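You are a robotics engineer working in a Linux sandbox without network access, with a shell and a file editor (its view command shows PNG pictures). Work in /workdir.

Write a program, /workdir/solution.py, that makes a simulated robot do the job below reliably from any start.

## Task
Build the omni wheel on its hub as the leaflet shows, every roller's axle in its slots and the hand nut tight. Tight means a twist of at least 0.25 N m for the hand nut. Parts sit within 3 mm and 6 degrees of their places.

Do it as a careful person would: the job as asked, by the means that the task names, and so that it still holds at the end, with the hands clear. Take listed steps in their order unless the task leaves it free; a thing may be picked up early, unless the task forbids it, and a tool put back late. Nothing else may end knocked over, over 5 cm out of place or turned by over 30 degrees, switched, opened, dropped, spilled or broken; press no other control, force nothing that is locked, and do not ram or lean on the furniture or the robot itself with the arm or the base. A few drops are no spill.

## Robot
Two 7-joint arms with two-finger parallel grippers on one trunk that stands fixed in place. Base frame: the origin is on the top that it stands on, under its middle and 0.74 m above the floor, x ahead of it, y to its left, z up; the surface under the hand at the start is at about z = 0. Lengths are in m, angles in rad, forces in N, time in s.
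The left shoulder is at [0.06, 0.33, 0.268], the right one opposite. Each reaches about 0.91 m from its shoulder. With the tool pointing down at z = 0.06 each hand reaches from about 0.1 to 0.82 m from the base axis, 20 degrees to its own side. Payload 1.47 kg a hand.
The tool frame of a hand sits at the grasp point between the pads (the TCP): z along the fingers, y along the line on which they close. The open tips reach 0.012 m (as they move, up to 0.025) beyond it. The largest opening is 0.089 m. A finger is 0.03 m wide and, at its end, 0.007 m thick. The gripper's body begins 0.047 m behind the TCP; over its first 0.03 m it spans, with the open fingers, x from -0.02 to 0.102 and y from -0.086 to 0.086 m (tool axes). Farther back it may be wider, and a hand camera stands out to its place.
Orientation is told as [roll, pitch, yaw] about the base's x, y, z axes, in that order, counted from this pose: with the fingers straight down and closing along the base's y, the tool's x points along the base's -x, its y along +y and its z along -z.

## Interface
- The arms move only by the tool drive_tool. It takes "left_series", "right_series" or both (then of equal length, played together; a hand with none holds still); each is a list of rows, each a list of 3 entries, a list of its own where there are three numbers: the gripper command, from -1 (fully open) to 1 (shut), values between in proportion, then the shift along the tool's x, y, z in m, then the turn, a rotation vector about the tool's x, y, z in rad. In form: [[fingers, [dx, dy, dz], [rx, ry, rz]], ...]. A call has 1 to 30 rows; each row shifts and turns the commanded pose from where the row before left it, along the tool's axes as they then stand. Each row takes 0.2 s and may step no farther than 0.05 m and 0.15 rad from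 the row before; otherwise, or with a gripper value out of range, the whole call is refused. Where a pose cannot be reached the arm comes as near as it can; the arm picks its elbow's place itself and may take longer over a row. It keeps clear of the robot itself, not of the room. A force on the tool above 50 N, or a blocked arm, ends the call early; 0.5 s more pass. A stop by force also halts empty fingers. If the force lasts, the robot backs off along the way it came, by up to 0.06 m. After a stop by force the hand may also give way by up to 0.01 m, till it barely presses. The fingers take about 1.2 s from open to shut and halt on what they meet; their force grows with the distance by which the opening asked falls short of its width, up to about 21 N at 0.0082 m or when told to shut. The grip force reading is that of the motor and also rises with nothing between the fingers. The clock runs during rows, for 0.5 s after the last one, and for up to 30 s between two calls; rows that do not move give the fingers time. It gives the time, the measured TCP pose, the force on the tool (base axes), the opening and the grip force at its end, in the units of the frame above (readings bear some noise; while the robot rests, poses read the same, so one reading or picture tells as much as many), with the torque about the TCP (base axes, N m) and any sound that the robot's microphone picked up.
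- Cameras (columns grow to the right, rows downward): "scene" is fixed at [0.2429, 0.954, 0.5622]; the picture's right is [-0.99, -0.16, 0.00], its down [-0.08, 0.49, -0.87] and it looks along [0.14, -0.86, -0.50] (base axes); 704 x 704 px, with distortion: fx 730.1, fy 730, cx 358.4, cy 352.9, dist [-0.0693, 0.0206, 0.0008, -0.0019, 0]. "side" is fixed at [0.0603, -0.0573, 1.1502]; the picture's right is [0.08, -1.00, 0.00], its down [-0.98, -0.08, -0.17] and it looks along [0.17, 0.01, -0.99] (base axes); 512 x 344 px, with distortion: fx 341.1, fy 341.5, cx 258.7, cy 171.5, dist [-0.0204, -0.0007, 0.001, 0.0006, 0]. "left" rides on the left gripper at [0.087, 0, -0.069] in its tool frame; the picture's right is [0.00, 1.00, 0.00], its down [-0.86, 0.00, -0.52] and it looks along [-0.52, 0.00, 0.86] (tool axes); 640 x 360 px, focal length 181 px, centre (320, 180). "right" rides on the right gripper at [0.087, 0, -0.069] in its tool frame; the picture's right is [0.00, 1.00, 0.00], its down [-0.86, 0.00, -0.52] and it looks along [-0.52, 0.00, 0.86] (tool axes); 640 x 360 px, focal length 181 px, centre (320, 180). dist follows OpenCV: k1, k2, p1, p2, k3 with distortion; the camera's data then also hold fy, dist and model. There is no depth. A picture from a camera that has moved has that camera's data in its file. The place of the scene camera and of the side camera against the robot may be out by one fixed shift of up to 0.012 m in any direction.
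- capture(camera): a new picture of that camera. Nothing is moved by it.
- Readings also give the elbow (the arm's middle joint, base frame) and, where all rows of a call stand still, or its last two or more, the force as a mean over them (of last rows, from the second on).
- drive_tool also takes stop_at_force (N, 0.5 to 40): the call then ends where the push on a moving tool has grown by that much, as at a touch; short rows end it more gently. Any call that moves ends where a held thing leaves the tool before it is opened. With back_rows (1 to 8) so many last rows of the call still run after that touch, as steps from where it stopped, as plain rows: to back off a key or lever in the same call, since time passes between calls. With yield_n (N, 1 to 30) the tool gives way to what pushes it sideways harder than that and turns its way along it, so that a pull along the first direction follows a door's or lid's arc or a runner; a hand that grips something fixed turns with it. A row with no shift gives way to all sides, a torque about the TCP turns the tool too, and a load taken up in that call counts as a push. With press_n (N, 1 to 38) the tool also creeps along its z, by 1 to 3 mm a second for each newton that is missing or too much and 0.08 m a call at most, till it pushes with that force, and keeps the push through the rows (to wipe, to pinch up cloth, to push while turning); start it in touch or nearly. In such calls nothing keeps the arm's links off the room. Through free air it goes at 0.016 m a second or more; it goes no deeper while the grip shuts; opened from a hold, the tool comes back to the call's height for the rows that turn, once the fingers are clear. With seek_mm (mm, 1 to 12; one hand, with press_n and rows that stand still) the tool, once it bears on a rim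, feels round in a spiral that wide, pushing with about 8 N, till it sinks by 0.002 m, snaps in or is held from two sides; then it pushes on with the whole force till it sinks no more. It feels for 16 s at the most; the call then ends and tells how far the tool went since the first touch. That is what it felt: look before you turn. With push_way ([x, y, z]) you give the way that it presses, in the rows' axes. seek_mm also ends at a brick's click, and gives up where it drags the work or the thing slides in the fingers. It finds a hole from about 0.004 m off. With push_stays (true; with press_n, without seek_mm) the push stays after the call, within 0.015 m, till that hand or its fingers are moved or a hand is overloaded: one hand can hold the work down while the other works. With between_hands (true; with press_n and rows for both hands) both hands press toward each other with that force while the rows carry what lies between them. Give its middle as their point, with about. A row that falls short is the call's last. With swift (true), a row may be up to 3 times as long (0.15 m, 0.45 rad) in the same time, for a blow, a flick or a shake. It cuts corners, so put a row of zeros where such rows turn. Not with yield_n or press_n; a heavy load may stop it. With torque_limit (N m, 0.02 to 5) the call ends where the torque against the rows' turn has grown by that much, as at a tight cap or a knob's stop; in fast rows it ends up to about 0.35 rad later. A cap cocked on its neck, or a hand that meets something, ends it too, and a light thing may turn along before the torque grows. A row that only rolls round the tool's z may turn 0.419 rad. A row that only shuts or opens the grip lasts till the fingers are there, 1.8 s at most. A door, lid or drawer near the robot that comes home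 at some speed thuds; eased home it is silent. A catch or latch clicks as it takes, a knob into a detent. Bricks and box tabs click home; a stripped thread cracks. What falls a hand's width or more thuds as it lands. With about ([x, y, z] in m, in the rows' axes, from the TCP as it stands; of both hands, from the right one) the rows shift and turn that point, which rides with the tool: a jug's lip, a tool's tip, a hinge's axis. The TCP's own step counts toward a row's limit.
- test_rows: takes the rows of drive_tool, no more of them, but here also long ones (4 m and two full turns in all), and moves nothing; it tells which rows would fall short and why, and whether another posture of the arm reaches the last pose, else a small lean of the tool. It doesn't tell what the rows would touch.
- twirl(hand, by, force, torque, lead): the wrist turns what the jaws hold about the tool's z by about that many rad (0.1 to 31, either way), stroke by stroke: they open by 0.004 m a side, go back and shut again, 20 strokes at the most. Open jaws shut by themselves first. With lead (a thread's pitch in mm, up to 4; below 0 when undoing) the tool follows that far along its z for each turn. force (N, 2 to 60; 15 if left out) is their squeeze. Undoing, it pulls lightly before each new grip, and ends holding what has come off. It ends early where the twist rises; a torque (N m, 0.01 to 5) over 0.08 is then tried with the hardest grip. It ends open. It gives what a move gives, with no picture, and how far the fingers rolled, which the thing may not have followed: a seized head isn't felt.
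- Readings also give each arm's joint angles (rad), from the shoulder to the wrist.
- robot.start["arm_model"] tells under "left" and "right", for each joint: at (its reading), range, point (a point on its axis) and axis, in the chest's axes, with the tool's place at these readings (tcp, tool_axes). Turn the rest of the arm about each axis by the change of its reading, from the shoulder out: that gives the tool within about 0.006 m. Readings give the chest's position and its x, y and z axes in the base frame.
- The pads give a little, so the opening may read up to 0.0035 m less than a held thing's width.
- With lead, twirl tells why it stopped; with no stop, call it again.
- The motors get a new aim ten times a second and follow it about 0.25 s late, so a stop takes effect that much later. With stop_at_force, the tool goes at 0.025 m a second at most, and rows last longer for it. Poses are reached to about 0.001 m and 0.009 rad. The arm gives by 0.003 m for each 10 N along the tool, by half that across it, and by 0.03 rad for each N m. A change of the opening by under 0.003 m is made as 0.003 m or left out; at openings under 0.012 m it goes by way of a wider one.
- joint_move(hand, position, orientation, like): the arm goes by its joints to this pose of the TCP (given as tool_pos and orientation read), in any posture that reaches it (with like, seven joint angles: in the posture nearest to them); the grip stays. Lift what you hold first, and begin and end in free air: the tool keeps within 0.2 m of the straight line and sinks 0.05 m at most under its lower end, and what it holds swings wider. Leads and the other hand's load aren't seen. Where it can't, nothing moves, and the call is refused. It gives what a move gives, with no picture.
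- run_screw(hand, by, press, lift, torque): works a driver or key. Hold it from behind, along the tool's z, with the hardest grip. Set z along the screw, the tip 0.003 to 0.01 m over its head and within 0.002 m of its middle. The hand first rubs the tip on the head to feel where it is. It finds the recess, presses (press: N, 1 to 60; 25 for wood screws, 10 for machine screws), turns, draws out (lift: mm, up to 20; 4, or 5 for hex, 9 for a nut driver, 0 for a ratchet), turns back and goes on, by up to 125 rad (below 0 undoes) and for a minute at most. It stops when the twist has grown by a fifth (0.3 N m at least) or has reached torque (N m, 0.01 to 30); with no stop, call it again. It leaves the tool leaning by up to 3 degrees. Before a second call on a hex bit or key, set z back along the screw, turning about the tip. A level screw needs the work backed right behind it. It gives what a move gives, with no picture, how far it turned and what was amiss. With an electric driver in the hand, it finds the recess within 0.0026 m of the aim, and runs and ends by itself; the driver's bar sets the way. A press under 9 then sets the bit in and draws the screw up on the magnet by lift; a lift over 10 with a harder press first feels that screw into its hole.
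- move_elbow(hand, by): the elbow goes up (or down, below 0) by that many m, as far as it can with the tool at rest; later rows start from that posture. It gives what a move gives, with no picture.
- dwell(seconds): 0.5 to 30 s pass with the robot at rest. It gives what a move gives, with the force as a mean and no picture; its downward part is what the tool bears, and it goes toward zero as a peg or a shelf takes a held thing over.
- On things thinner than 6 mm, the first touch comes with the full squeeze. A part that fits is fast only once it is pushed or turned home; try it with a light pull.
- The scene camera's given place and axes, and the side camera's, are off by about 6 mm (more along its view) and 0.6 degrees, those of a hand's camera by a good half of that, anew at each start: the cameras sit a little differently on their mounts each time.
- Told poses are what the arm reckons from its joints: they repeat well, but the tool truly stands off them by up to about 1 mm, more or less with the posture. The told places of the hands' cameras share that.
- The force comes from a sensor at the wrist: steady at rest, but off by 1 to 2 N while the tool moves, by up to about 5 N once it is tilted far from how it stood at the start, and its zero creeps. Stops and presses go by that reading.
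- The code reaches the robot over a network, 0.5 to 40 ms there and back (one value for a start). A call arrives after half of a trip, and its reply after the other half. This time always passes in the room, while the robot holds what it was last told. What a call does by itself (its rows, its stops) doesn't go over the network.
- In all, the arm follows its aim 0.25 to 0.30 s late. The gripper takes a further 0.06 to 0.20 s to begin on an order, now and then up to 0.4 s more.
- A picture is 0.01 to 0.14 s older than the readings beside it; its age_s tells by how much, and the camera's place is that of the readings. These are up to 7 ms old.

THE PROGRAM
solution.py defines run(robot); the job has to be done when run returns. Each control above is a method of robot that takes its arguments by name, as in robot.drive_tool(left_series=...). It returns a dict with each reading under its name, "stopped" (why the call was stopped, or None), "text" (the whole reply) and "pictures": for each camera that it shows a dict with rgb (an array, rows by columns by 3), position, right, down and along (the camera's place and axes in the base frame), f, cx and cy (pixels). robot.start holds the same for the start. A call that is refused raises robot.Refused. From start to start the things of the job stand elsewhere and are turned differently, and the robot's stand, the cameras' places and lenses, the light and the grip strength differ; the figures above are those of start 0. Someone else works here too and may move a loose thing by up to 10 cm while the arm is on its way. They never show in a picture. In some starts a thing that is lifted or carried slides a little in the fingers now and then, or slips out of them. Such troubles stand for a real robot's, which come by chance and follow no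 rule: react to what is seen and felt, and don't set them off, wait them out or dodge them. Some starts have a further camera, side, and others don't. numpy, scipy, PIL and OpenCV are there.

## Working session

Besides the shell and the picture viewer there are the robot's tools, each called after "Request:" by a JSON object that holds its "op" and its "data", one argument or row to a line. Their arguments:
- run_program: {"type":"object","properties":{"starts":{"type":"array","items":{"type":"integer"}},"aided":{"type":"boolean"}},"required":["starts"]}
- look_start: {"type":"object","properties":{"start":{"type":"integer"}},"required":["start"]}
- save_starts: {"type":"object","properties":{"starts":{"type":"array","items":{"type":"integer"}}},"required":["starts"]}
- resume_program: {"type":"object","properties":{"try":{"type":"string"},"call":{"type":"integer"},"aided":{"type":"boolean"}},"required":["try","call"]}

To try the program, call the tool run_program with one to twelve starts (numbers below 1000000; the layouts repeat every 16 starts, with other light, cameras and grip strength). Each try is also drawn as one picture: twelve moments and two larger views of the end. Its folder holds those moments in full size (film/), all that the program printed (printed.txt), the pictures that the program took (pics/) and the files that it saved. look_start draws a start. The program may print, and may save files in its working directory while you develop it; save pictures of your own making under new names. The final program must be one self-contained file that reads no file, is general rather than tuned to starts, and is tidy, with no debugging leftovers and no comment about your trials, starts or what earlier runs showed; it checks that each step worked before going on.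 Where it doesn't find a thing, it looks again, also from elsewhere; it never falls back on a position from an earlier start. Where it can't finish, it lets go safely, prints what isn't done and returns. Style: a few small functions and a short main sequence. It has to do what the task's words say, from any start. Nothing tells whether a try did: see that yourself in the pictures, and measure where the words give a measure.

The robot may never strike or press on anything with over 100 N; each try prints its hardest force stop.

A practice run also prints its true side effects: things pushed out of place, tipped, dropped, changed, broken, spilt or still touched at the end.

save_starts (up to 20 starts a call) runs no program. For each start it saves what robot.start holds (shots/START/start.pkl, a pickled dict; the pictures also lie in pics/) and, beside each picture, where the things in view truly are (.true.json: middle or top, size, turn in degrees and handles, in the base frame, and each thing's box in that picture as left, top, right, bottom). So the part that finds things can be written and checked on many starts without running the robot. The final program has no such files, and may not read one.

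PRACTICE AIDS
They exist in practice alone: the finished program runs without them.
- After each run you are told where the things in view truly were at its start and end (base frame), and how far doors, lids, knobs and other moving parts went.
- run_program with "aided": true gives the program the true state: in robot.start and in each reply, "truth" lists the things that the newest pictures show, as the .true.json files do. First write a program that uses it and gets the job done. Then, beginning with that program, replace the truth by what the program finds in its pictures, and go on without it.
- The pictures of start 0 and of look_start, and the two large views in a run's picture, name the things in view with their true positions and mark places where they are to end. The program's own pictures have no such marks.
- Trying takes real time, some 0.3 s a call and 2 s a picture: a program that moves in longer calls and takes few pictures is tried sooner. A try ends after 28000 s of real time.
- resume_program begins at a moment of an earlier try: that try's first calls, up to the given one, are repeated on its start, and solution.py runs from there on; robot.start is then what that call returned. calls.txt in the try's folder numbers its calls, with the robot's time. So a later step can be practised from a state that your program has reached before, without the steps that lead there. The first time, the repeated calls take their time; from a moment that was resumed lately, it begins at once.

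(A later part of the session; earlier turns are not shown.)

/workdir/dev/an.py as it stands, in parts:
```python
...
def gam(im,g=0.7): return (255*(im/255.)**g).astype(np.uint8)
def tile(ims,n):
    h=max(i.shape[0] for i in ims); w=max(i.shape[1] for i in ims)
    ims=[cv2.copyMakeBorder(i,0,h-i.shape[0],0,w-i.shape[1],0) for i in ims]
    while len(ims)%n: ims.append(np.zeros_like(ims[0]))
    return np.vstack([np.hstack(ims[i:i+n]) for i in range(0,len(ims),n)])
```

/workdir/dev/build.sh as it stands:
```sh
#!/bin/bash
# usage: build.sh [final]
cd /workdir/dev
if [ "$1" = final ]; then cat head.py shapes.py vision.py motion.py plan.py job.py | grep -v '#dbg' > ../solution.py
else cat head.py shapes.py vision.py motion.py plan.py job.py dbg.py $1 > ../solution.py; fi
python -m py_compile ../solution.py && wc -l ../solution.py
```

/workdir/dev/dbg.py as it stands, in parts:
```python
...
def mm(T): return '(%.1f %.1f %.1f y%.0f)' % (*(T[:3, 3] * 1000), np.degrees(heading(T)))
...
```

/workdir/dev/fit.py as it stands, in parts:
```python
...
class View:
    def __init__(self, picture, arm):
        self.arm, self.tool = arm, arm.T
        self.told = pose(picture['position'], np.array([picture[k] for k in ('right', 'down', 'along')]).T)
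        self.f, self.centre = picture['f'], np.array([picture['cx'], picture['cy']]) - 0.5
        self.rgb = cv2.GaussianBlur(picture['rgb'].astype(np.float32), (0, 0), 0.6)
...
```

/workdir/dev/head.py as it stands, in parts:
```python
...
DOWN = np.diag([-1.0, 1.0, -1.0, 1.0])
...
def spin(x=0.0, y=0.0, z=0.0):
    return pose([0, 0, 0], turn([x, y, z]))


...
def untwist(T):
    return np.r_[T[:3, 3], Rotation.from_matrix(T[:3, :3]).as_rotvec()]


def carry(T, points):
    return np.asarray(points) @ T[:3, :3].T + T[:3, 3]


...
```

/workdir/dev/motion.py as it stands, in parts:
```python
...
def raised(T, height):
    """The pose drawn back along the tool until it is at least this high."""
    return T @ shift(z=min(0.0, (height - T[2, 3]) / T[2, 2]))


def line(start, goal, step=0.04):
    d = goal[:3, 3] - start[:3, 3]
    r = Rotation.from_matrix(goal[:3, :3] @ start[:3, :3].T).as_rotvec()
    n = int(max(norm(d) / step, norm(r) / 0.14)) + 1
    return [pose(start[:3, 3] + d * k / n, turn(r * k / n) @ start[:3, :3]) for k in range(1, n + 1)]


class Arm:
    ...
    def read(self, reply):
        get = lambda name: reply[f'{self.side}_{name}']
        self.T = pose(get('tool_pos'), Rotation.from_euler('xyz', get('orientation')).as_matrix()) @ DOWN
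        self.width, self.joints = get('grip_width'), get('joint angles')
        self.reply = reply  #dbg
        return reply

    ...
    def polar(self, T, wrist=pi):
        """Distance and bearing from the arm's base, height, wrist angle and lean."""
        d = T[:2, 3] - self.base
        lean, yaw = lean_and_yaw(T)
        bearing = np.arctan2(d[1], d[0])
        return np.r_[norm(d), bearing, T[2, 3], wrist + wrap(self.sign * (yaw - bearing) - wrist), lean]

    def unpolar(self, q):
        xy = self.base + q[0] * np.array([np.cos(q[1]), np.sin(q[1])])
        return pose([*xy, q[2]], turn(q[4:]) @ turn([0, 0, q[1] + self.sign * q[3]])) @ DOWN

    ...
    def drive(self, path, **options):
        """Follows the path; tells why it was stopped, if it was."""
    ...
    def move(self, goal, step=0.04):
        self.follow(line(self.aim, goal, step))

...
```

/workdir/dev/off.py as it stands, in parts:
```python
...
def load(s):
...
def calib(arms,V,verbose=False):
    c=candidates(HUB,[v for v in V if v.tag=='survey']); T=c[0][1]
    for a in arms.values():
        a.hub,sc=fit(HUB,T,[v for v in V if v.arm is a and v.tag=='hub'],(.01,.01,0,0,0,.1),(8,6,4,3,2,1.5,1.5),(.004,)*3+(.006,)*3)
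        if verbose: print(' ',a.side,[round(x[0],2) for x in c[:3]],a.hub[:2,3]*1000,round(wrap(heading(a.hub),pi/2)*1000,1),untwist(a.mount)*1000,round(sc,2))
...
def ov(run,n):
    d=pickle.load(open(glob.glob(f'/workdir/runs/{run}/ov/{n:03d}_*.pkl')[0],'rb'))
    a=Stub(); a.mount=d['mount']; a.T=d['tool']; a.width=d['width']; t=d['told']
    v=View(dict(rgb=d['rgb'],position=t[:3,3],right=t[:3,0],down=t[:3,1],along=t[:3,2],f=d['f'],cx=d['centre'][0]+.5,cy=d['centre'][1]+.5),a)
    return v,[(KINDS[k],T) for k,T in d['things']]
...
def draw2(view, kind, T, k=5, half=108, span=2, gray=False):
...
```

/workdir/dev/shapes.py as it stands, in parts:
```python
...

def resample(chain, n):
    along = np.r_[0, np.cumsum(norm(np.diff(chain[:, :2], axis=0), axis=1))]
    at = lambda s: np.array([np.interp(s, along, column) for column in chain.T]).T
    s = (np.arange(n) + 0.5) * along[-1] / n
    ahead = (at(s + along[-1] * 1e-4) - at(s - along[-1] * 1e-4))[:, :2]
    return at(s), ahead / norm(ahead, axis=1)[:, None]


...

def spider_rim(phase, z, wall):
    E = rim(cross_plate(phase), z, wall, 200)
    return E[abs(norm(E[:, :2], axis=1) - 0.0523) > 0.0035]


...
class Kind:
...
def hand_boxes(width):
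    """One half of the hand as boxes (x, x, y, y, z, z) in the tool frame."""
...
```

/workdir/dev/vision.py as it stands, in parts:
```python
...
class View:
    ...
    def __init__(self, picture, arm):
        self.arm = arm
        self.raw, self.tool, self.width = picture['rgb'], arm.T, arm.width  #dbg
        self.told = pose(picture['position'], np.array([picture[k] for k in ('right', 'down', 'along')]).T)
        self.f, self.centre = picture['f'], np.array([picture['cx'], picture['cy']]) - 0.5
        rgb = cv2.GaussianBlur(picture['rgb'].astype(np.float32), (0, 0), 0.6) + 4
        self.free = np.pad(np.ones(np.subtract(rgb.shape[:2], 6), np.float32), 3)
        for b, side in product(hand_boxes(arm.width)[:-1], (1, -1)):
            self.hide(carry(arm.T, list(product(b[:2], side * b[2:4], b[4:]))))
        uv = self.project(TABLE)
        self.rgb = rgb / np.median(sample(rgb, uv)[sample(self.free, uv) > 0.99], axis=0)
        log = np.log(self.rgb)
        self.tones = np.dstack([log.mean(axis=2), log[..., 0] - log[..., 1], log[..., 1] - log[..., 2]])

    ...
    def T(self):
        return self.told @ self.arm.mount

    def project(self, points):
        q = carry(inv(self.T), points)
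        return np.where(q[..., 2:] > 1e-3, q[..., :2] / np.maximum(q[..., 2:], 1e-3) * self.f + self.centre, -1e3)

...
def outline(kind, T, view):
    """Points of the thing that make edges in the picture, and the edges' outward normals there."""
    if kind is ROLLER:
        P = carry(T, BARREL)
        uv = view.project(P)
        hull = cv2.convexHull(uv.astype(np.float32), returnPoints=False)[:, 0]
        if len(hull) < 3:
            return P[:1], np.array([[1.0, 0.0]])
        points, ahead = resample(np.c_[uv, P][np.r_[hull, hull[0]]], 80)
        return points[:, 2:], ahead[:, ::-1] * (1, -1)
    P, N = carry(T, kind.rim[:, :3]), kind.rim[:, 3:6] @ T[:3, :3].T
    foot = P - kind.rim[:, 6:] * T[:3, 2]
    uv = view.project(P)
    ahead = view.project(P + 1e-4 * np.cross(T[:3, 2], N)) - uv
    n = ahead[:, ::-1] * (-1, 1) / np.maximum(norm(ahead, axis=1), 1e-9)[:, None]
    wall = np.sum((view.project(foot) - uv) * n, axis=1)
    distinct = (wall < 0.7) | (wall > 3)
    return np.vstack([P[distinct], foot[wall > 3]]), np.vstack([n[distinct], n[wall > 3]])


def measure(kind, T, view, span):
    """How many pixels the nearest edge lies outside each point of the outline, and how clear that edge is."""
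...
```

```bash
cd /workdir; cat > dev/x1.py <<'EOF'

def run(robot):
    a = Arm(robot, 'left')
    a.grip = 1.0
    J = lambda tag, r: print(tag, np.round(a.joints, 2), mm(a.T), np.round(r['left_elbow'], 2), a.polar(a.T).round(2), r['time'], [k for k in r if 'reach' in k])
    a.move(raised(a.aim, 0.2)); J('start', a.reply)
    a.drive([a.aim @ spin(z=-0.4 * k) for k in range(1, 9)]); J('roll', a.reply)
    r = a.read(robot.move_elbow(hand='left', by=0.3)); J('elbow', r)
    r = a.read(robot.move_elbow(hand='left', by=0.3)); J('elbow', r)
    for q in ([0.33, -1.0, 0.2, 5.7, -0.01, -0.4, 0], [0.55, -1.1, 0.2, 0.5, 0, 0, 0], [0.23, 0.5, 0.2, 3, 0, 0, 0], [0.42, -1.0, 0.2, 1, 0, 0.4, 0], [0.7, -0.9, 0.2, 3, 0, 0, 0], [0.18, -0.9, 0.2, 3, 0, 0, 0]):
        goal = a.unpolar(np.array(q))
        try:
            r = a.read(robot.joint_move(hand='left', position=goal[:3, 3].tolist(), orientation=Rotation.from_matrix((goal @ DOWN)[:3, :3]).as_euler('xyz').tolist(), like=[-q[1], -0.2, 0, 2.0, 0, 1.3, q[3] - pi]))
            J('jm', r); print(untwist(inv(goal) @ a.T) * 1000, r['stopped'], r['text'][:60])
        except robot.Refused as e: print('refused', e)
EOF
dev/build.sh x1.py
```

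```text
871 ../solution.py
```

Request:
{"op": "resume_program", "data": {
  "try": "011_start10",
  "call": 79
}}

```text
start 10: the program ran to its end; ended at 168 s after 10 calls; force stops 0; side effects: wh roller0 is still touched; picture: runs/014_start10/film.png
truly, at the start (base frame, m): lower spider middle [0.192, 0.171, 0.005], turned -100.0 degrees; double spider middle [0.443, 0.123, 0.013], turned -103.0 degrees; top spider middle [0.412, 0.411, 0.008], turned 161.0 degrees; wheel roller middle [0.231, -0.056, 0.014], turned 99.0 degrees; wheel roller middle [0.17, 0.012, 0.014], turned -58.0 degrees; wheel roller middle [0.408, -0.4, 0.014], turned -82.0 degrees; wheel roller middle [0.314, -0.353, 0.014], turned -150.0 degrees; wheel roller middle [0.218, -0.128, 0.014], turned 77.0 degrees; wheel roller middle [0.444, 0.0, 0.014], turned -92.0 degrees; wheel roller middle [0.544, -0.181, 0.014], turned 153.0 degrees; wheel roller middle [0.145, -0.193, 0.014], turned 29.0 degrees; thick washer middle [0.314, 0.131, 0.005], turned -84.0 degrees; hand nut middle [0.52, -0.017, 0.009], turned 36.0 degrees; wheel hub middle [0.295, 0.05, 0.062], turned -90.0 degrees; wheel leaflet middle [0.696, 0.049, 0.133], turned -89.0 degrees
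truly, at the end (base frame, m): lower spider middle [0.295, 0.05, 0.041], turned 89.0 degrees; double spider middle [0.443, 0.123, 0.013], turned -103.0 degrees; top spider middle [0.412, 0.411, 0.008], turned 161.0 degrees; wheel roller middle [0.171, 0.189, 0.18], turned -150.0 degrees; wheel roller middle [0.17, 0.012, 0.014], turned -58.0 degrees; wheel roller middle [0.408, -0.4, 0.014], turned -82.0 degrees; wheel roller middle [0.314, -0.353, 0.014], turned -150.0 degrees; wheel roller middle [0.218, -0.128, 0.014], turned 77.0 degrees; wheel roller middle [0.444, 0.0, 0.014], turned -92.0 degrees; wheel roller middle [0.544, -0.181, 0.014], turned 153.0 degrees; wheel roller middle [0.145, -0.193, 0.014], turned 29.0 degrees; thick washer middle [0.314, 0.131, 0.005], turned -84.0 degrees; hand nut middle [0.52, -0.017, 0.009], turned 36.0 degrees; wheel hub middle [0.295, 0.05, 0.062], turned -91.0 degrees; tennis ball middle [0.225, 0.404, 0.037], turned 58.0 degrees; small green dish middle [0.225, 0.404, 0.01], turned -122.0 degrees
start [ 0.23 -0.21  0.88  2.26  0.2   1.02 -1.99] (230.4 -55.8 201.2 y-171) [0.02 0.3  0.56] [ 0.42 -1.15  0.2   1.31 -0.01  0.    0.  ] 140.4 []
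roll [-0.32 -0.63  1.29  2.22  0.66  1.2   0.84] (231.0 -55.7 200.7 y12) [-0.08  0.23  0.51] [ 0.42 -1.15  0.2   4.5  -0.01  0.    0.  ] 142.6 []
elbow [ 0.11 -0.24  0.99  2.26  0.25  1.02  1.17] (231.2 -55.3 200.2 y12) [0.01 0.29 0.56] [ 0.42 -1.15  0.2   4.51 -0.01  0.    0.  ] 143.8 ['left hand out of reach, approached as far as the arm can']
elbow [ 0.58 -0.15  0.55  2.27  0.1   1.    1.28] (231.4 -55.3 200.4 y12) [0.04 0.31 0.56] [ 0.42 -1.15  0.2   4.51 -0.01  0.    0.  ] 145.1 ['left hand out of reach, approached as far as the arm can']
jm [ 0.4  -0.81  0.79  2.73  0.26  0.85  2.46] (238.5 52.5 199.7 y89) [-0.13  0.37  0.5 ] [ 0.33 -1.    0.2   5.7  -0.01 -0.4   0.  ] 147.2 []
[0.19 0.07 0.35 0.09 3.14 0.05] None time: 147.2
left_tool_pos: [0.2385, 0.0525, 0.1997]
left_ori
jm [ 0.8   0.3   0.34  1.76 -0.11  1.1  -2.56] (309.2 -160.4 200.6 y146) [0.14 0.22 0.53] [ 0.55 -1.1   0.2   0.5  -0.    0.    0.  ] 153.6 []
[ 0.1  -0.35 -0.6   6.   -0.01 -3.  ] None time: 153.6
left_tool_pos: [0.3092, -0.1604, 0.2006]
left_or
jm [ 0.02 -0.98 -0.44  2.8  -0.38  1.29  0.22] (261.9 440.3 199.8 y20) [-0.16  0.36  0.47] [ 0.23  0.5   0.2   3.   -0.    0.    0.  ] 157.4 []
[ 0.06 -0.01  0.2   0.   -2.    0.81] None time: 157.4
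left_tool_pos: [0.2619, 0.4403, 0.1998]
left_ori
jm [ 0.78  0.07  0.07  2.03  0.3   1.32 -2.41] (286.9 -23.9 200.0 y-180) [0.11 0.28 0.56] [ 0.42 -1.    0.2   1.    0.    0.4  -0.  ] 161.2 []
[ 0.02 -0.48  0.01 -2.22  0.   -1.84] None time: 161.2
left_tool_pos: [0.2869, -0.0239, 0.2]
left_orien
jm [ 0.82  1.12  0.39  0.42 -0.35  1.63 -0.07] (495.3 -218.5 200.1 y-60) [0.24 0.11 0.35] [ 0.7 -0.9  0.2  3.  -0.  -0.   0. ] 164.8 []
[ 0.24 -0.06 -0.1   0.01  4.   -3.  ] None time: 164.8
left_tool_pos: [0.4953, -0.2185, 0.2001]
left_or
jm [ 0.88 -1.15  0.02  2.91  0.02  1.38 -0.16] (171.9 188.5 199.7 y-60) [-0.1   0.52  0.44] [ 0.18 -0.9   0.2   3.    0.    0.   -0.  ] 168.4 []
[ 0.44  0.24  0.3  -2.   -3.    2.  ] None time: 168.4
left_tool_pos: [0.1719, 0.1885, 0.1997]
left_ori
```

```bash
cd /workdir; python - <<'EOF'
import json,glob
for s in range(16):
    f=glob.glob(f'shots/{s}/pics/*side.true.json')+glob.glob(f'shots/{s}/pics/*scene.true.json')
    for g in f:
        d=json.load(open(g)); d=d if isinstance(d,list) else d.get('things',d)
        h=[t for t in d if 'hub' in t['name']]
        if h: print(s,h[0].get('centre'),h[0].get('turn',h[0].get('yaw_deg')), end=' | '); break
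print(h)
EOF
ls runs/011_start0/ov | grep jpg | tr '\n' ' '; grep -v '^test\|^find\|^settle' runs/011_start0/printed.txt | cut -c1-200 | sed -n 1,75p
```

```text
0 [0.295, 0.0, 0.062] None | 1 [0.295, -0.15, 0.062] None | 2 [0.295, 0.05, 0.062] None | 3 [0.295, 0.25, 0.062] None | 4 [0.245, 0.05, 0.062] None | 5 [0.295, 0.05, 0.062] None | 6 [0.245, 0.1, 0.062] None | 7 [0.295, 0.05, 0.062] None | 8 [0.245, 0.1, 0.062] None | 9 [0.295, 0.05, 0.062] None | 10 [0.295, 0.05, 0.062] None | 11 [0.295, -0.05, 0.062] None | 12 [0.295, 0.15, 0.062] None | 13 [0.295, -0.05, 0.062] None | 14 [0.295, 0.1, 0.062] None | 15 [0.295, 0.05, 0.062] None | [{'name': 'wheel hub', 'centre': [0.295, 0.05, 0.062], 'size': [0.05, 0.05, 0.083], 'yaw': -90.0, 'tilt': 0, 'foot_top_z': [0.02, 0.103], 'box': [292, 152, 310, 178]}]
001_held.jpg 002_held.jpg 003_check.jpg 004_check.jpg 005_held.jpg 006_held.jpg 007_spider.jpg 008_check.jpg 009_check.jpg 010_held.jpg 011_held.jpg 012_spider.jpg 013_check.jpg 014_check.jpg 015_held.jpg 016_held.jpg 017_spider.jpg 018_check.jpg 019_check.jpg 020_held.jpg 021_held.jpg 022_spider.jpg 023_check.jpg 024_check.jpg 025_held.jpg 026_held.jpg 027_check.jpg 028_check.jpg 029_held.jpg calib left (295.0 -0.1 -0.0 y0) [  0.93   4.52  -0.47  -1.12 -11.91  -4.94] 0.8434
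calib right (295.2 0.2 0.0 y-0) [ 0.68  1.23  3.61 -3.82 -5.52 -3.63] 0.8212
plan lower spider left 0.0 (248.5 155.9 -0.8 y50) [ 0.    0.   -0.02  0.    0.    0.  ] 0.058 0.072 seat (295.0 -0.1 36.2 y0) [ 0.26 -0.75  0.02  1.62 -0.01  0.    0.  ] [ 0.41 -0.95  0.06  0.96 -0.  
again (248.5 154.3 -3.4 y52) [-1.23 -1.04 -2.55 -5.53 -9.01 27.46]
again (248.7 155.3 0.4 y51) [ 0.95  0.47  3.78  3.29 -1.28 -6.69]
grasp 0.058 0.058 (249.0 155.3 23.2 y-129) [ 0.45 -0.02 -0.26]
in hand [  1.18   1.22  -0.43   3.35 -15.75  10.89] 0.79 0.058
in hand [  0.86   0.87  -0.05  -9.93 -11.23   7.77] 0.74 0.058
stopped stopped in row 11 (left hand): the force on the tool changed by as much as was asked; the commanded pose now lies on the row's line, as far along as the tool got (294.4 -1.0 104.9 y180) [0.3, 
seated 45.8668 [-0.33  0.69 45.87] [0.3, 0.3, -0.6]
check lower spider [  0.63   0.5   -1.73 -52.16 -21.13 -27.73] [ 0.63  0.5  -1.73] 0.7689
plan roller left 0.6 (496.6 -131.5 14.6 y14) [ 0.    0.   -0.02  0.    0.    0.  ] 0.029 0.043 seat (294.4 -46.3 43.4 y-1) [ 0.64 -0.81  0.03  1.06 -0.01  0.02  0.  ] [ 0.45 -1.02  0.06  1.01  0.4  -0
again (494.0 -132.6 20.3 y14) [ -2.87  -0.43   5.66  -0.03 -17.98  -3.5 ]
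again (493.4 -131.6 16.7 y14) [-0.28  1.15 -3.6  -0.08 48.85  3.16]
grasp 0.029 0.0288 (494.5 -131.5 36.5 y-166) [ 0.17 -0.21  0.5 ]
in hand [-0.05  0.57  0.24  0.    2.   -0.39] 1.0 0.0288
in hand [-0.02  0.93 -0.16  0.01  4.82 -5.22] 0.7 0.0288
spider [-0.68  0.99  1.18 15.34  1.12 -4.45] 0.4835
stopped stopped in row 8 (left hand): the force on the tool changed by as much as was asked; the commanded pose now lies on the row's line, as far along as the tool got (292.2 -54.7 64.5 y179) [0.0, -
seated 2.7656 [-0.89 -1.17  2.77] [0.0, -0.1, 0.7]
check roller [ -0.55   1.51   2.12  -3.94  82.37 -94.46] [-0.59  0.55  2.53] 0.3365
plan roller left 0.7 (267.7 -105.2 14.5 y14) [ 0.    0.   -0.02  0.    0.    0.  ] 0.029 0.043 seat (341.9 0.4 43.1 y88) [ 0.48 -1.13  0.03  1.37  0.01 -0.01  0.  ] [ 0.44 -0.85  0.06  2.38 -0.02  0.4
again (266.2 -105.3 19.7 y14) [-1.43  0.38  5.19 -0.37 70.31 10.52]
again (266.0 -104.6 16.6 y15) [ 0.19  0.69 -3.09  0.   -1.2   4.78]
grasp 0.029 0.0288 (266.8 -104.6 35.5 y-165) [-0.31 -0.09 -0.33]
in hand [ -0.75   1.08   0.04  -0.09 -16.35  -6.38] 1.0 0.0288
in hand [ -0.79   0.79  -0.1   -0.02 -11.64  -4.89] 0.77 0.0288
spider [-0.44 -0.42 -0.37  6.8   8.68 36.52] 0.5395
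stopped stopped in row 8 (left hand): the force on the tool changed by as much as was asked; the commanded pose now lies on the row's line, as far along as the tool got (350.2 1.6 63.5 y-90) [1.5, -2.
seated 4.077 [ 0.72 -0.3   4.08] [1.5, -2.0, 0.3]
check roller [  -1.58    2.4     4.81   -7.32  117.61 -120.38] [-0.12 -1.41  5.42] 0.4345
plan roller left 0.7 (485.0 -55.5 14.6 y169) [ 0.    0.   -0.02  0.    0.    0.  ] 0.029 0.043 seat (247.3 0.7 41.2 y91) [ 0.57 -0.74  0.03  3.69 -0.   -0.02  0.  ] [ 0.37 -1.07  0.06  2.66 -0.02 -0.4
again (483.7 -55.2 19.7 y170) [  1.29  -0.11   5.09   0.25 -58.12   8.68]
again (483.7 -55.7 16.5 y170) [-0.26  0.51 -3.24 -0.06 79.9   1.39]
grasp 0.029 0.0288 (482.5 -55.0 35.9 y-11) [-0.41  0.57  0.16]
in hand [-0.59 -0.2   0.09  0.   -9.19 -1.15] 1.0 0.0288
in hand [  0.13   0.22   0.25   0.03 -13.64  -1.34] 0.61 0.0288
spider [-0.15  1.51 -1.08  1.94 -2.06 -1.2 ] 0.4737
stopped stopped in row 7 (left hand): the force on the tool changed by as much as was asked; the commanded pose now lies on the row's line, as far along as the tool got (238.5 2.4 63.6 y-90) [-1.1, -1
seated 5.8874 [-0.2  -0.82  5.89] [-1.1, -1.9, 1.3]
check roller [ -0.25  -2.73   4.33   7.61  26.25 120.08] [ 0.51 -0.1   5.1 ] 0.4209
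plan roller left 0.7 (157.2 -87.9 15.6 y42) [ 0.    0.   -0.02  0.    0.    0.  ] 0.029 0.043 seat (293.9 49.7 39.2 y-179) [ 0.43 -1.34  0.03  2.07  0.02 -0.02  0.  ] [ 0.36 -0.86  0.06  4.01 -0.48 -0
again (155.6 -87.6 19.6 y43) [-0.85  1.32  3.99 -0.72 67.6  21.31]
again (155.2 -86.8 17.8 y43) [ 0.3   0.79 -1.75 -0.   34.43  0.25]
grasp 0.029 0.0288 (156.9 -85.5 36.2 y-137) [ 0.58  0.34 -0.84]
in hand [ 0.2   0.44  0.1   0.01 -2.51  4.12] 1.0 0.0288
in hand [-0.66  0.25 -1.12 -0.08 20.41 -4.3 ] 0.66 0.0288
spider [ -0.86  -3.26  -0.28   5.56   1.05 -23.09] 0.4879
stopped stopped in row 4 (left hand): the force on the tool changed by as much as was asked; the commanded pose now lies on the row's line, as far along as the tool got (293.6 55.2 70.0 y-0) [0.5, 0.7
seated 14.5359 [ 0.73  0.04 14.54] [0.5, 0.7, 0.3]
check roller [  0.2    4.35   8.87  -1.26  60.79 -31.78] [-0.32  0.17  9.88] 0.5332
plan double spider left 0.0 (493.8 187.0 -0.6 y77) [ 0.    0.   -0.04  0.    0.   -0.79] 0.058 0.072 seat (295.0 -0.1 45.2 y0) [ 0.46 -0.32  0.03  2.46  0.    0.01 -0.  ] [ 0.41 -0.95  0.08  1.74 -0. 
again (492.5 186.6 -1.0 y78) [ -0.67   1.2   -0.45 -15.64   2.02   7.87]
again (492.5 186.7 0.2 y78) [ 0.09 -0.    1.27 -7.89  5.36 -0.75]
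grasp 0.058 0.058 (491.7 186.8 35.2 y-57) [-0.31 -0.22 -0.59]
in hand [ 0.02  1.69 -0.74  8.63 -7.62 -5.82] 0.63 0.058
in hand [-0.17  1.96 -4.68  3.95 -1.82 -5.91] 0.76 0.058
stopped stopped in row 12 (left hand): the force on the tool changed by as much as was asked; the commanded pose now lies on the row's line, as far along as the tool got (295.1 -0.9 121.1 y-135) [-0.4
seated 36.3406 [ 0.1   0.78 36.34] [-0.4, 0.8, 0.1]
check double spider [ -0.01   0.71   2.09  13.41 -27.9    2.07] [-0.01  0.71  2.09] 0.812
plan roller right 1.6 (368.1 -371.7 15.0 y98) [ 0.    0.   -0.02  0.    0.    0.  ] 0.029 0.043 seat (327.4 33.8 72.2 y135) [ 0.31 -0.13  0.03  4.44 -0.   -0.    0.  ] [ 0.46  0.93  0.09  4.86 -0.31  
again (368.6 -371.7 17.4 y98) [-0.   -0.55  2.42 -0.33 55.31 12.01]
again (368.9 -371.8 16.0 y98) [ -0.09  -0.27  -1.38  -0.04 -15.88  -5.25]
grasp 0.029 0.0288 (368.8 -371.0 35.6 y-82) [0.02 0.01 0.3 ]
in hand [ -0.57  -0.46  -0.07   0.02 -19.46   1.59] 0.95 0.0288
stopped stopped in row 16 (right hand): the held thing left the tool; the commanded pose is now the measured one (382.5 -1.6 161.4 y-49) [0.3, 0.0, 0.7] 0.0
Not finished: stopped in row 16 (right hand): the held thing left the tool; the commanded pose is now the measured one
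```

```bash
cd /workdir; python - <<'EOF'
exec(open('dev/off.py').read())
ims=[]
for run,n in (('011_start10',7),('011_start0',7),('011_start0',17),('011_start0',22)):
    v,th=ov(run,n)
    im=gam(v.raw[...,::-1])[70:300,200:440]
    ims.append(cv2.resize(im,None,fx=3.5,fy=3.5,interpolation=cv2.INTER_CUBIC))
cv2.imwrite('v/a.png',tile(ims,2))
EOF
```

```text
(no output)
```

View /workdir/v/a.png

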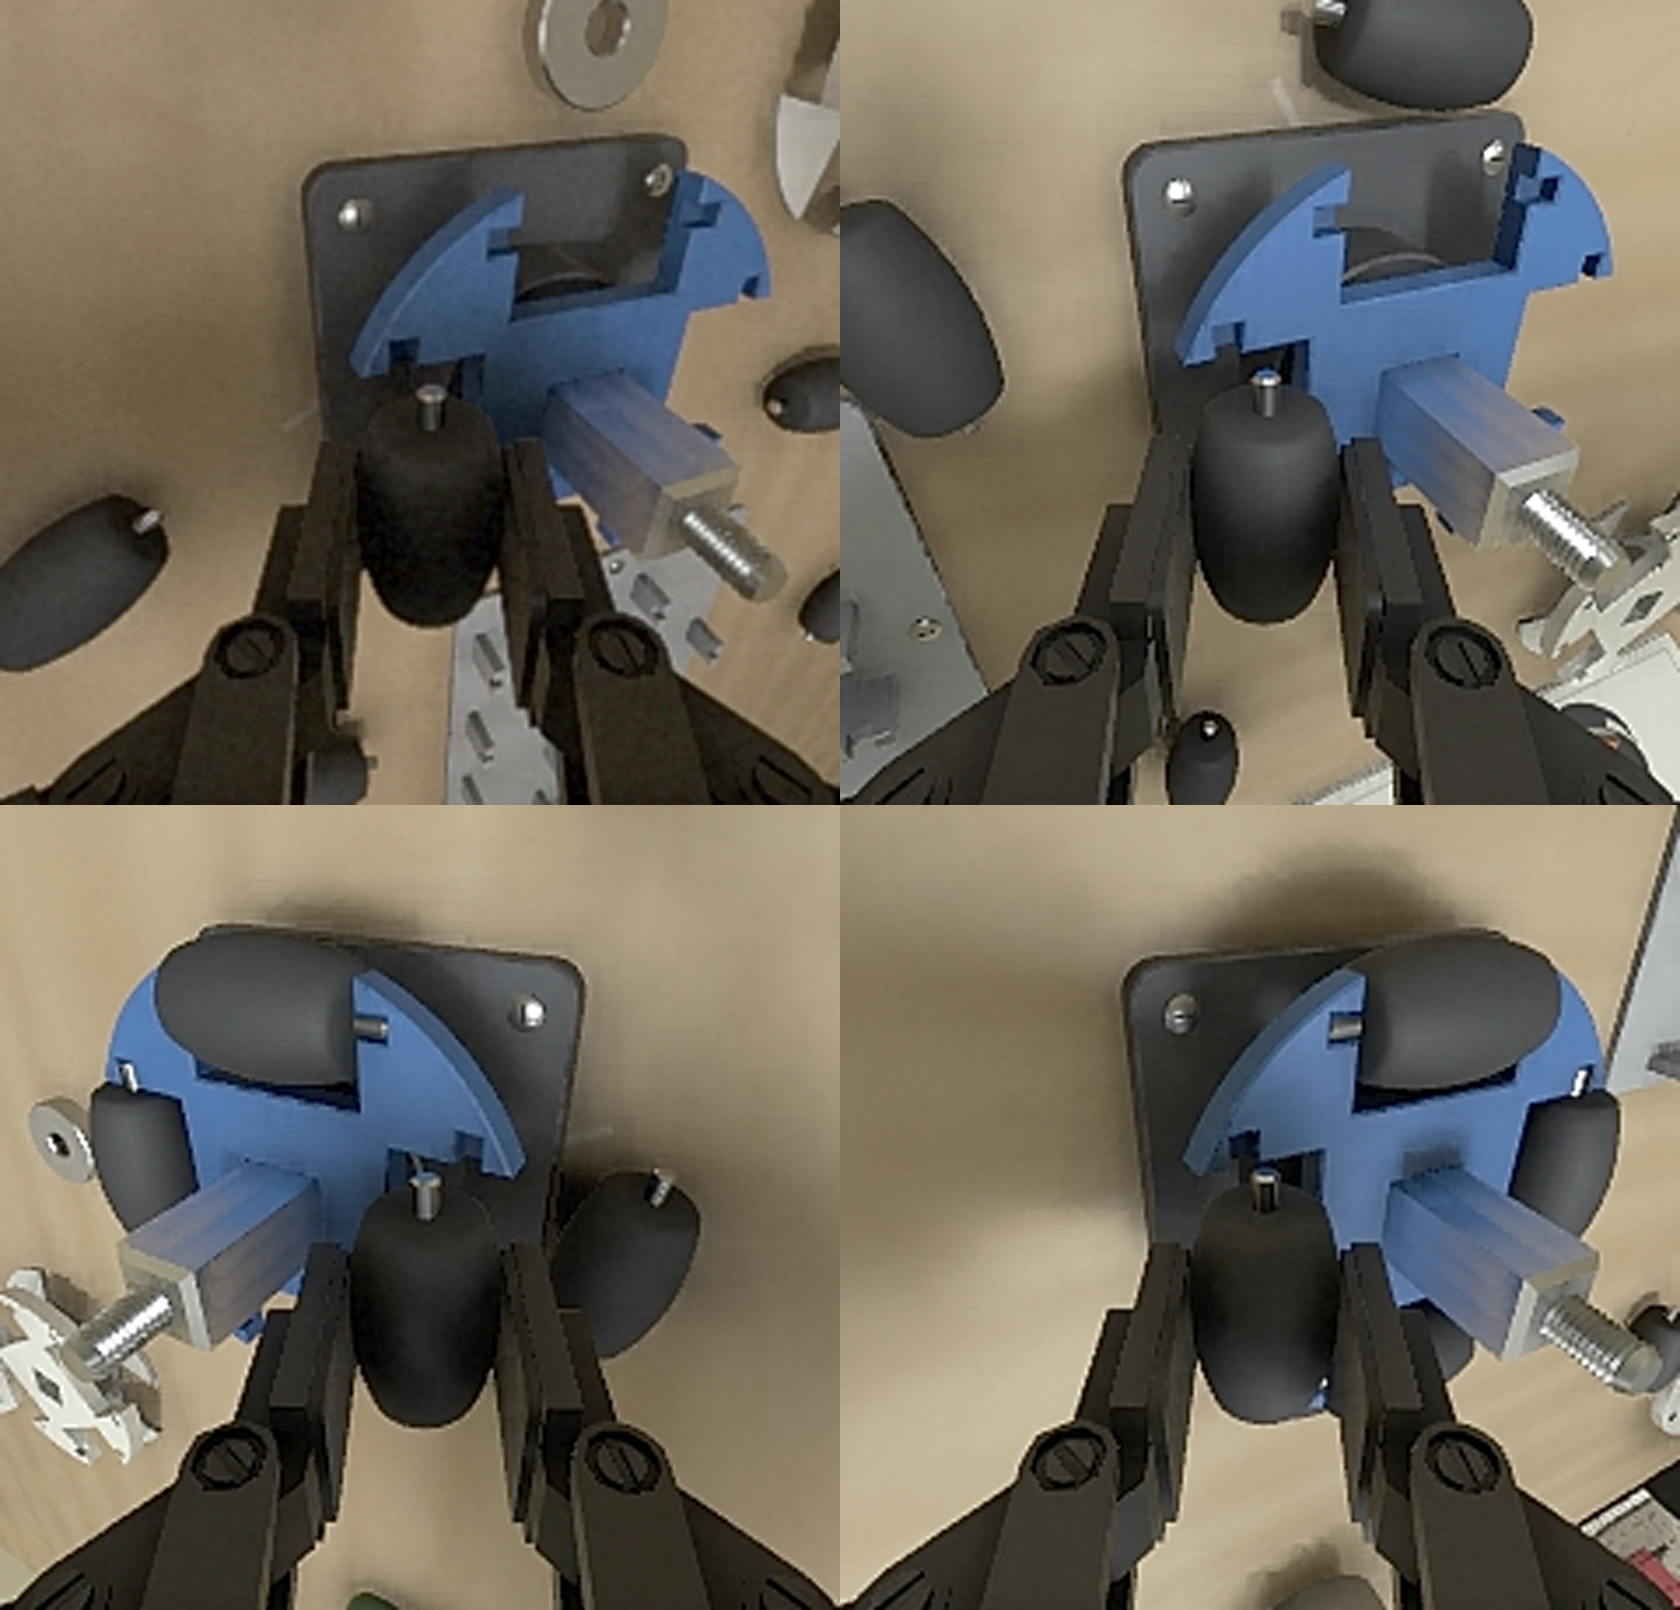

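```bash
cd /workdir
python - <<'EOF'
exec(open('dev/off.py').read())
ims=[]
for s in (16,21,26):
    arms,V,tr=load(s); calib(arms,V,True)
    v=[v for v in V if v.tag=='survey'][1]; v.arm.T=None
    S,_=pickle.load(open(glob.glob(f'/workdir/runs/0*_start{s}/shots.pkl')[0],'rb')); T=[x[2] for x in S if x[0]=='survey'][1]
    k=9
    for x0 in (200,360):
        im=cv2.resize(gam(v.raw[...,::-1])[195:275,x0:x0+80],None,fx=k,fy=k,interpolation=cv2.INTER_CUBIC)
        b=hand_boxes(.0888)[0]
        for sd in (1,-1):
            C=np.array(list(product(b[:2],sd*b[2:4],b[4:]))); uv=v.project(carry(T,C))
            for i in range(8):
                for j in range(i):
                    if bin(i^j).count('1')==1:
                        f=lambda q:tuple((((q-(x0,195)+.5)*k-.5)*16).astype(int))
                        cv2.line(im,f(uv[i]),f(uv[j]),(0,0,255),1,cv2.LINE_AA,4)
        ims.append(im)
cv2.imwrite('v/a.png',tile(ims[:4],2))
EOF
```

```text
  left [np.float32(0.85), np.float32(0.47), np.float32(0.44)] [295.26   0.22] -1.1 [-0.08 -2.17  3.03  6.18  1.81  1.78] 0.83
  right [np.float32(0.85), np.float32(0.47), np.float32(0.44)] [294.74   0.05] 1.1 [-1.08 -0.18 -0.9   1.85  2.14  0.87] 0.82
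  left [np.float32(0.82), np.float32(0.45), np.float32(0.34)] [295.63  50.2 ] 2.9 [-0.26  1.86 -1.71  6.01 -4.2  -2.19] 0.9
  right [np.float32(0.82), np.float32(0.45), np.float32(0.34)] [295.55  49.5 ] -2.9 [-1.03  0.27 -1.41  4.02  1.93  1.7 ] 0.86
  left [np.float32(0.82), np.float32(0.4), np.float32(0.3)] [294.7   51.05] -0.4 [-3.41 -0.81  3.36  0.22 -2.31 -0.51] 0.88
  right [np.float32(0.82), np.float32(0.4), np.float32(0.3)] [295.48  50.22] -2.0 [-2.44  0.47 -3.59 -3.53 -0.14 -0.84] 0.86
```

View /workdir/v/a.png

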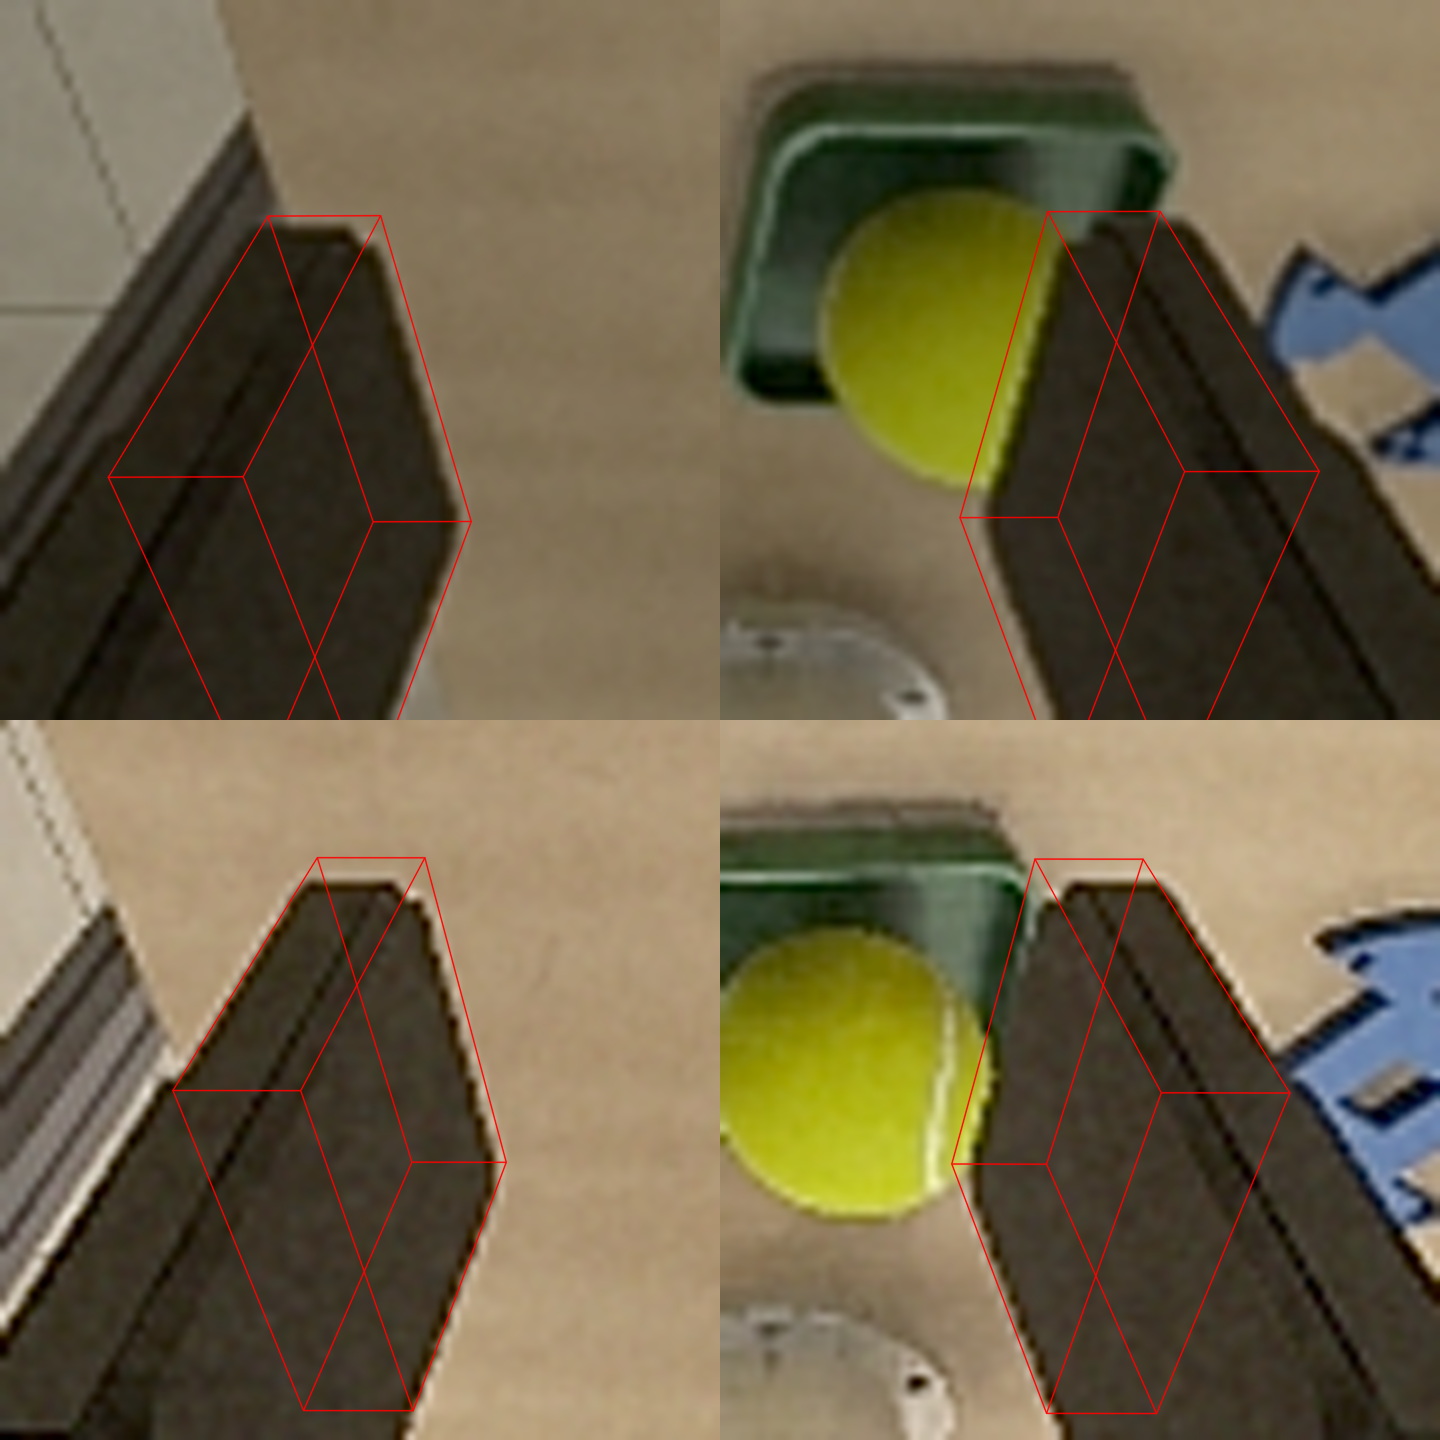

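```bash
cd /workdir; python - <<'EOF'
import re
s=open('dev/shapes.py').read()
old=s[s.index('def resample'):s.index('def spider_rim')]
new='''def resample(chain, n, axes=3):
    """Evenly spaced points of a chain, and its direction at each, reckoned by its first columns."""
    along = np.r_[0, np.cumsum(norm(np.diff(chain[:, :axes], axis=0), axis=1))]
    at = lambda s: np.array([np.interp(s, along, column) for column in chain.T]).T
    s = (np.arange(n) + 0.5) * along[-1] / n
    ahead = (at(s + along[-1] * 1e-4) - at(s - along[-1] * 1e-4))[:, :axes]
    return at(s), ahead / norm(ahead, axis=1)[:, None]


def edge(chain, n, wall=0.0):
    """Samples (place, direction, height of the wall below) of the edge of a face that lies left of the chain."""
    return np.c_[*resample(np.array(chain), n), np.full(n, wall)]


def rim(chain, z, wall, n):
    return edge(np.c_[chain, np.full(len(chain), z)], n, wall)


'''
s=s.replace(old,new)
open('dev/shapes.py','w').write(s)
v=open('dev/vision.py').read()
v=v.replace("points, ahead = resample(np.c_[uv, P][np.r_[hull, hull[0]]], 80)","points, ahead = resample(np.c_[uv, P][np.r_[hull, hull[0]]], 80, 2)")
v=v.replace("""    P, N = carry(T, kind.rim[:, :3]), kind.rim[:, 3:6] @ T[:3, :3].T
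""","""    P = carry(T, kind.rim[:, :3])
""").replace("view.project(P + 1e-4 * np.cross(T[:3, 2], N)) - uv","view.project(P + 1e-4 * kind.rim[:, 3:6] @ T[:3, :3].T) - uv")
v=v.replace("        self.raw, self.tool, self.width = picture['rgb'], arm.T, arm.width  #dbg\n","        self.raw, self.width = picture['rgb'], arm.width  #dbg\n").replace("        self.arm = arm\n","        self.arm, self.tool = arm, arm.T\n")
open('dev/vision.py','w').write(v)
EOF
cat > dev/fing.py <<'EOF'
exec(open('/workdir/dev/off.py').read())
def finger(p):
    xo,yo,zt,yi,zi,xi=p
    E=[edge([(xo,yo,zt-.017),(xo,yo,zt-.002)],8),edge([(xo,yo-.0012,zt),(xo,yo-.004,zt)],4),edge([(.011,yi,zi),(-.012,yi,zi)],10),edge([(xi,yi,zi-.002),(xi,yi,zi-.02)],8)]
    E=np.vstack(E); return np.vstack([E,E*(1,-1,1,-1,1,-1,1)])
idx=np.tile(np.repeat(np.arange(4),[8,4,10,8]),2)
p=np.array([.015,.0516,.0112,.0448,.0112,-.015])
K=Kind('f',None,(-.35,-.35,-.35),None,0,0,finger(p),None)
D=[]
for s in range(16,32):
    arms,V,tr=load(s); calib(arms,V)
    for a in arms.values():
        O=[]
        for v in V:
            if v.arm is a:
                f=v.free; v.free=np.ones_like(f); P,n,o,c=measure(K,v.tool,v,4); v.free=f
                O.append(np.where(c>.9,o,np.nan))
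        o=np.nanmedian(O,0); D.append([np.nanmedian(o[(idx==k)&(np.arange(60)//30==h)]) for h in (0,1) for k in range(4)]+list(untwist(a.mount)*1000))
D=np.array(D); print(D[:6]); print(np.nanmean(D,0)); print(np.nanstd(D,0))
cv2.imwrite('v/a.png',draw2(V[1],K,V[1].tool)) if 0 else 0
print(n[[0,8,12,22,30,38,42,52]])
EOF
python dev/fing.py
```

```text
[[ 2.24  0.14 -0.45 -0.76  1.36 -0.03  0.11 -0.04 -0.08 -2.17  3.03  6.18  1.81  1.78]
 [ 0.74 -0.84 -0.22 -0.17  0.97 -0.52 -0.31 -0.43 -1.08 -0.18 -0.9   1.85  2.14  0.87]
 [ 2.16  0.81 -0.52 -1.23  1.15 -0.13  0.14  0.05  0.71  0.48 -4.76 -9.02 -2.84 -1.15]
 [ 1.32 -0.15 -0.05 -0.33  1.09 -0.33  0.13  0.21 -0.13 -3.9   2.39  1.31 -1.42  0.32]
 [-0.11 -0.61  1.1   1.33  2.58  0.14 -1.28 -1.66  1.72 -0.35  4.23 -2.15  2.32  2.55]
 [-1.77 -2.56  0.47  1.65  0.25 -2.01 -1.2  -0.48 -0.72  1.24  0.8  -3.41 -0.76 -0.07]]
[ 0.41 -1.22 -0.24  0.19  0.71 -1.23 -0.57 -0.12  0.33  0.15  0.22  0.43 -0.31 -0.02]
[0.9  0.81 0.53 0.74 0.88 0.78 0.71 0.78 1.92 1.67 3.51 4.12 2.76 1.7 ]
[[ 0.85 -0.53]
 [-0.   -1.  ]
 [-0.96 -0.28]
 [-0.94  0.35]
 [-0.83 -0.55]
 [-0.   -1.  ]
 [ 0.95 -0.31]
 [ 0.93  0.37]]
```

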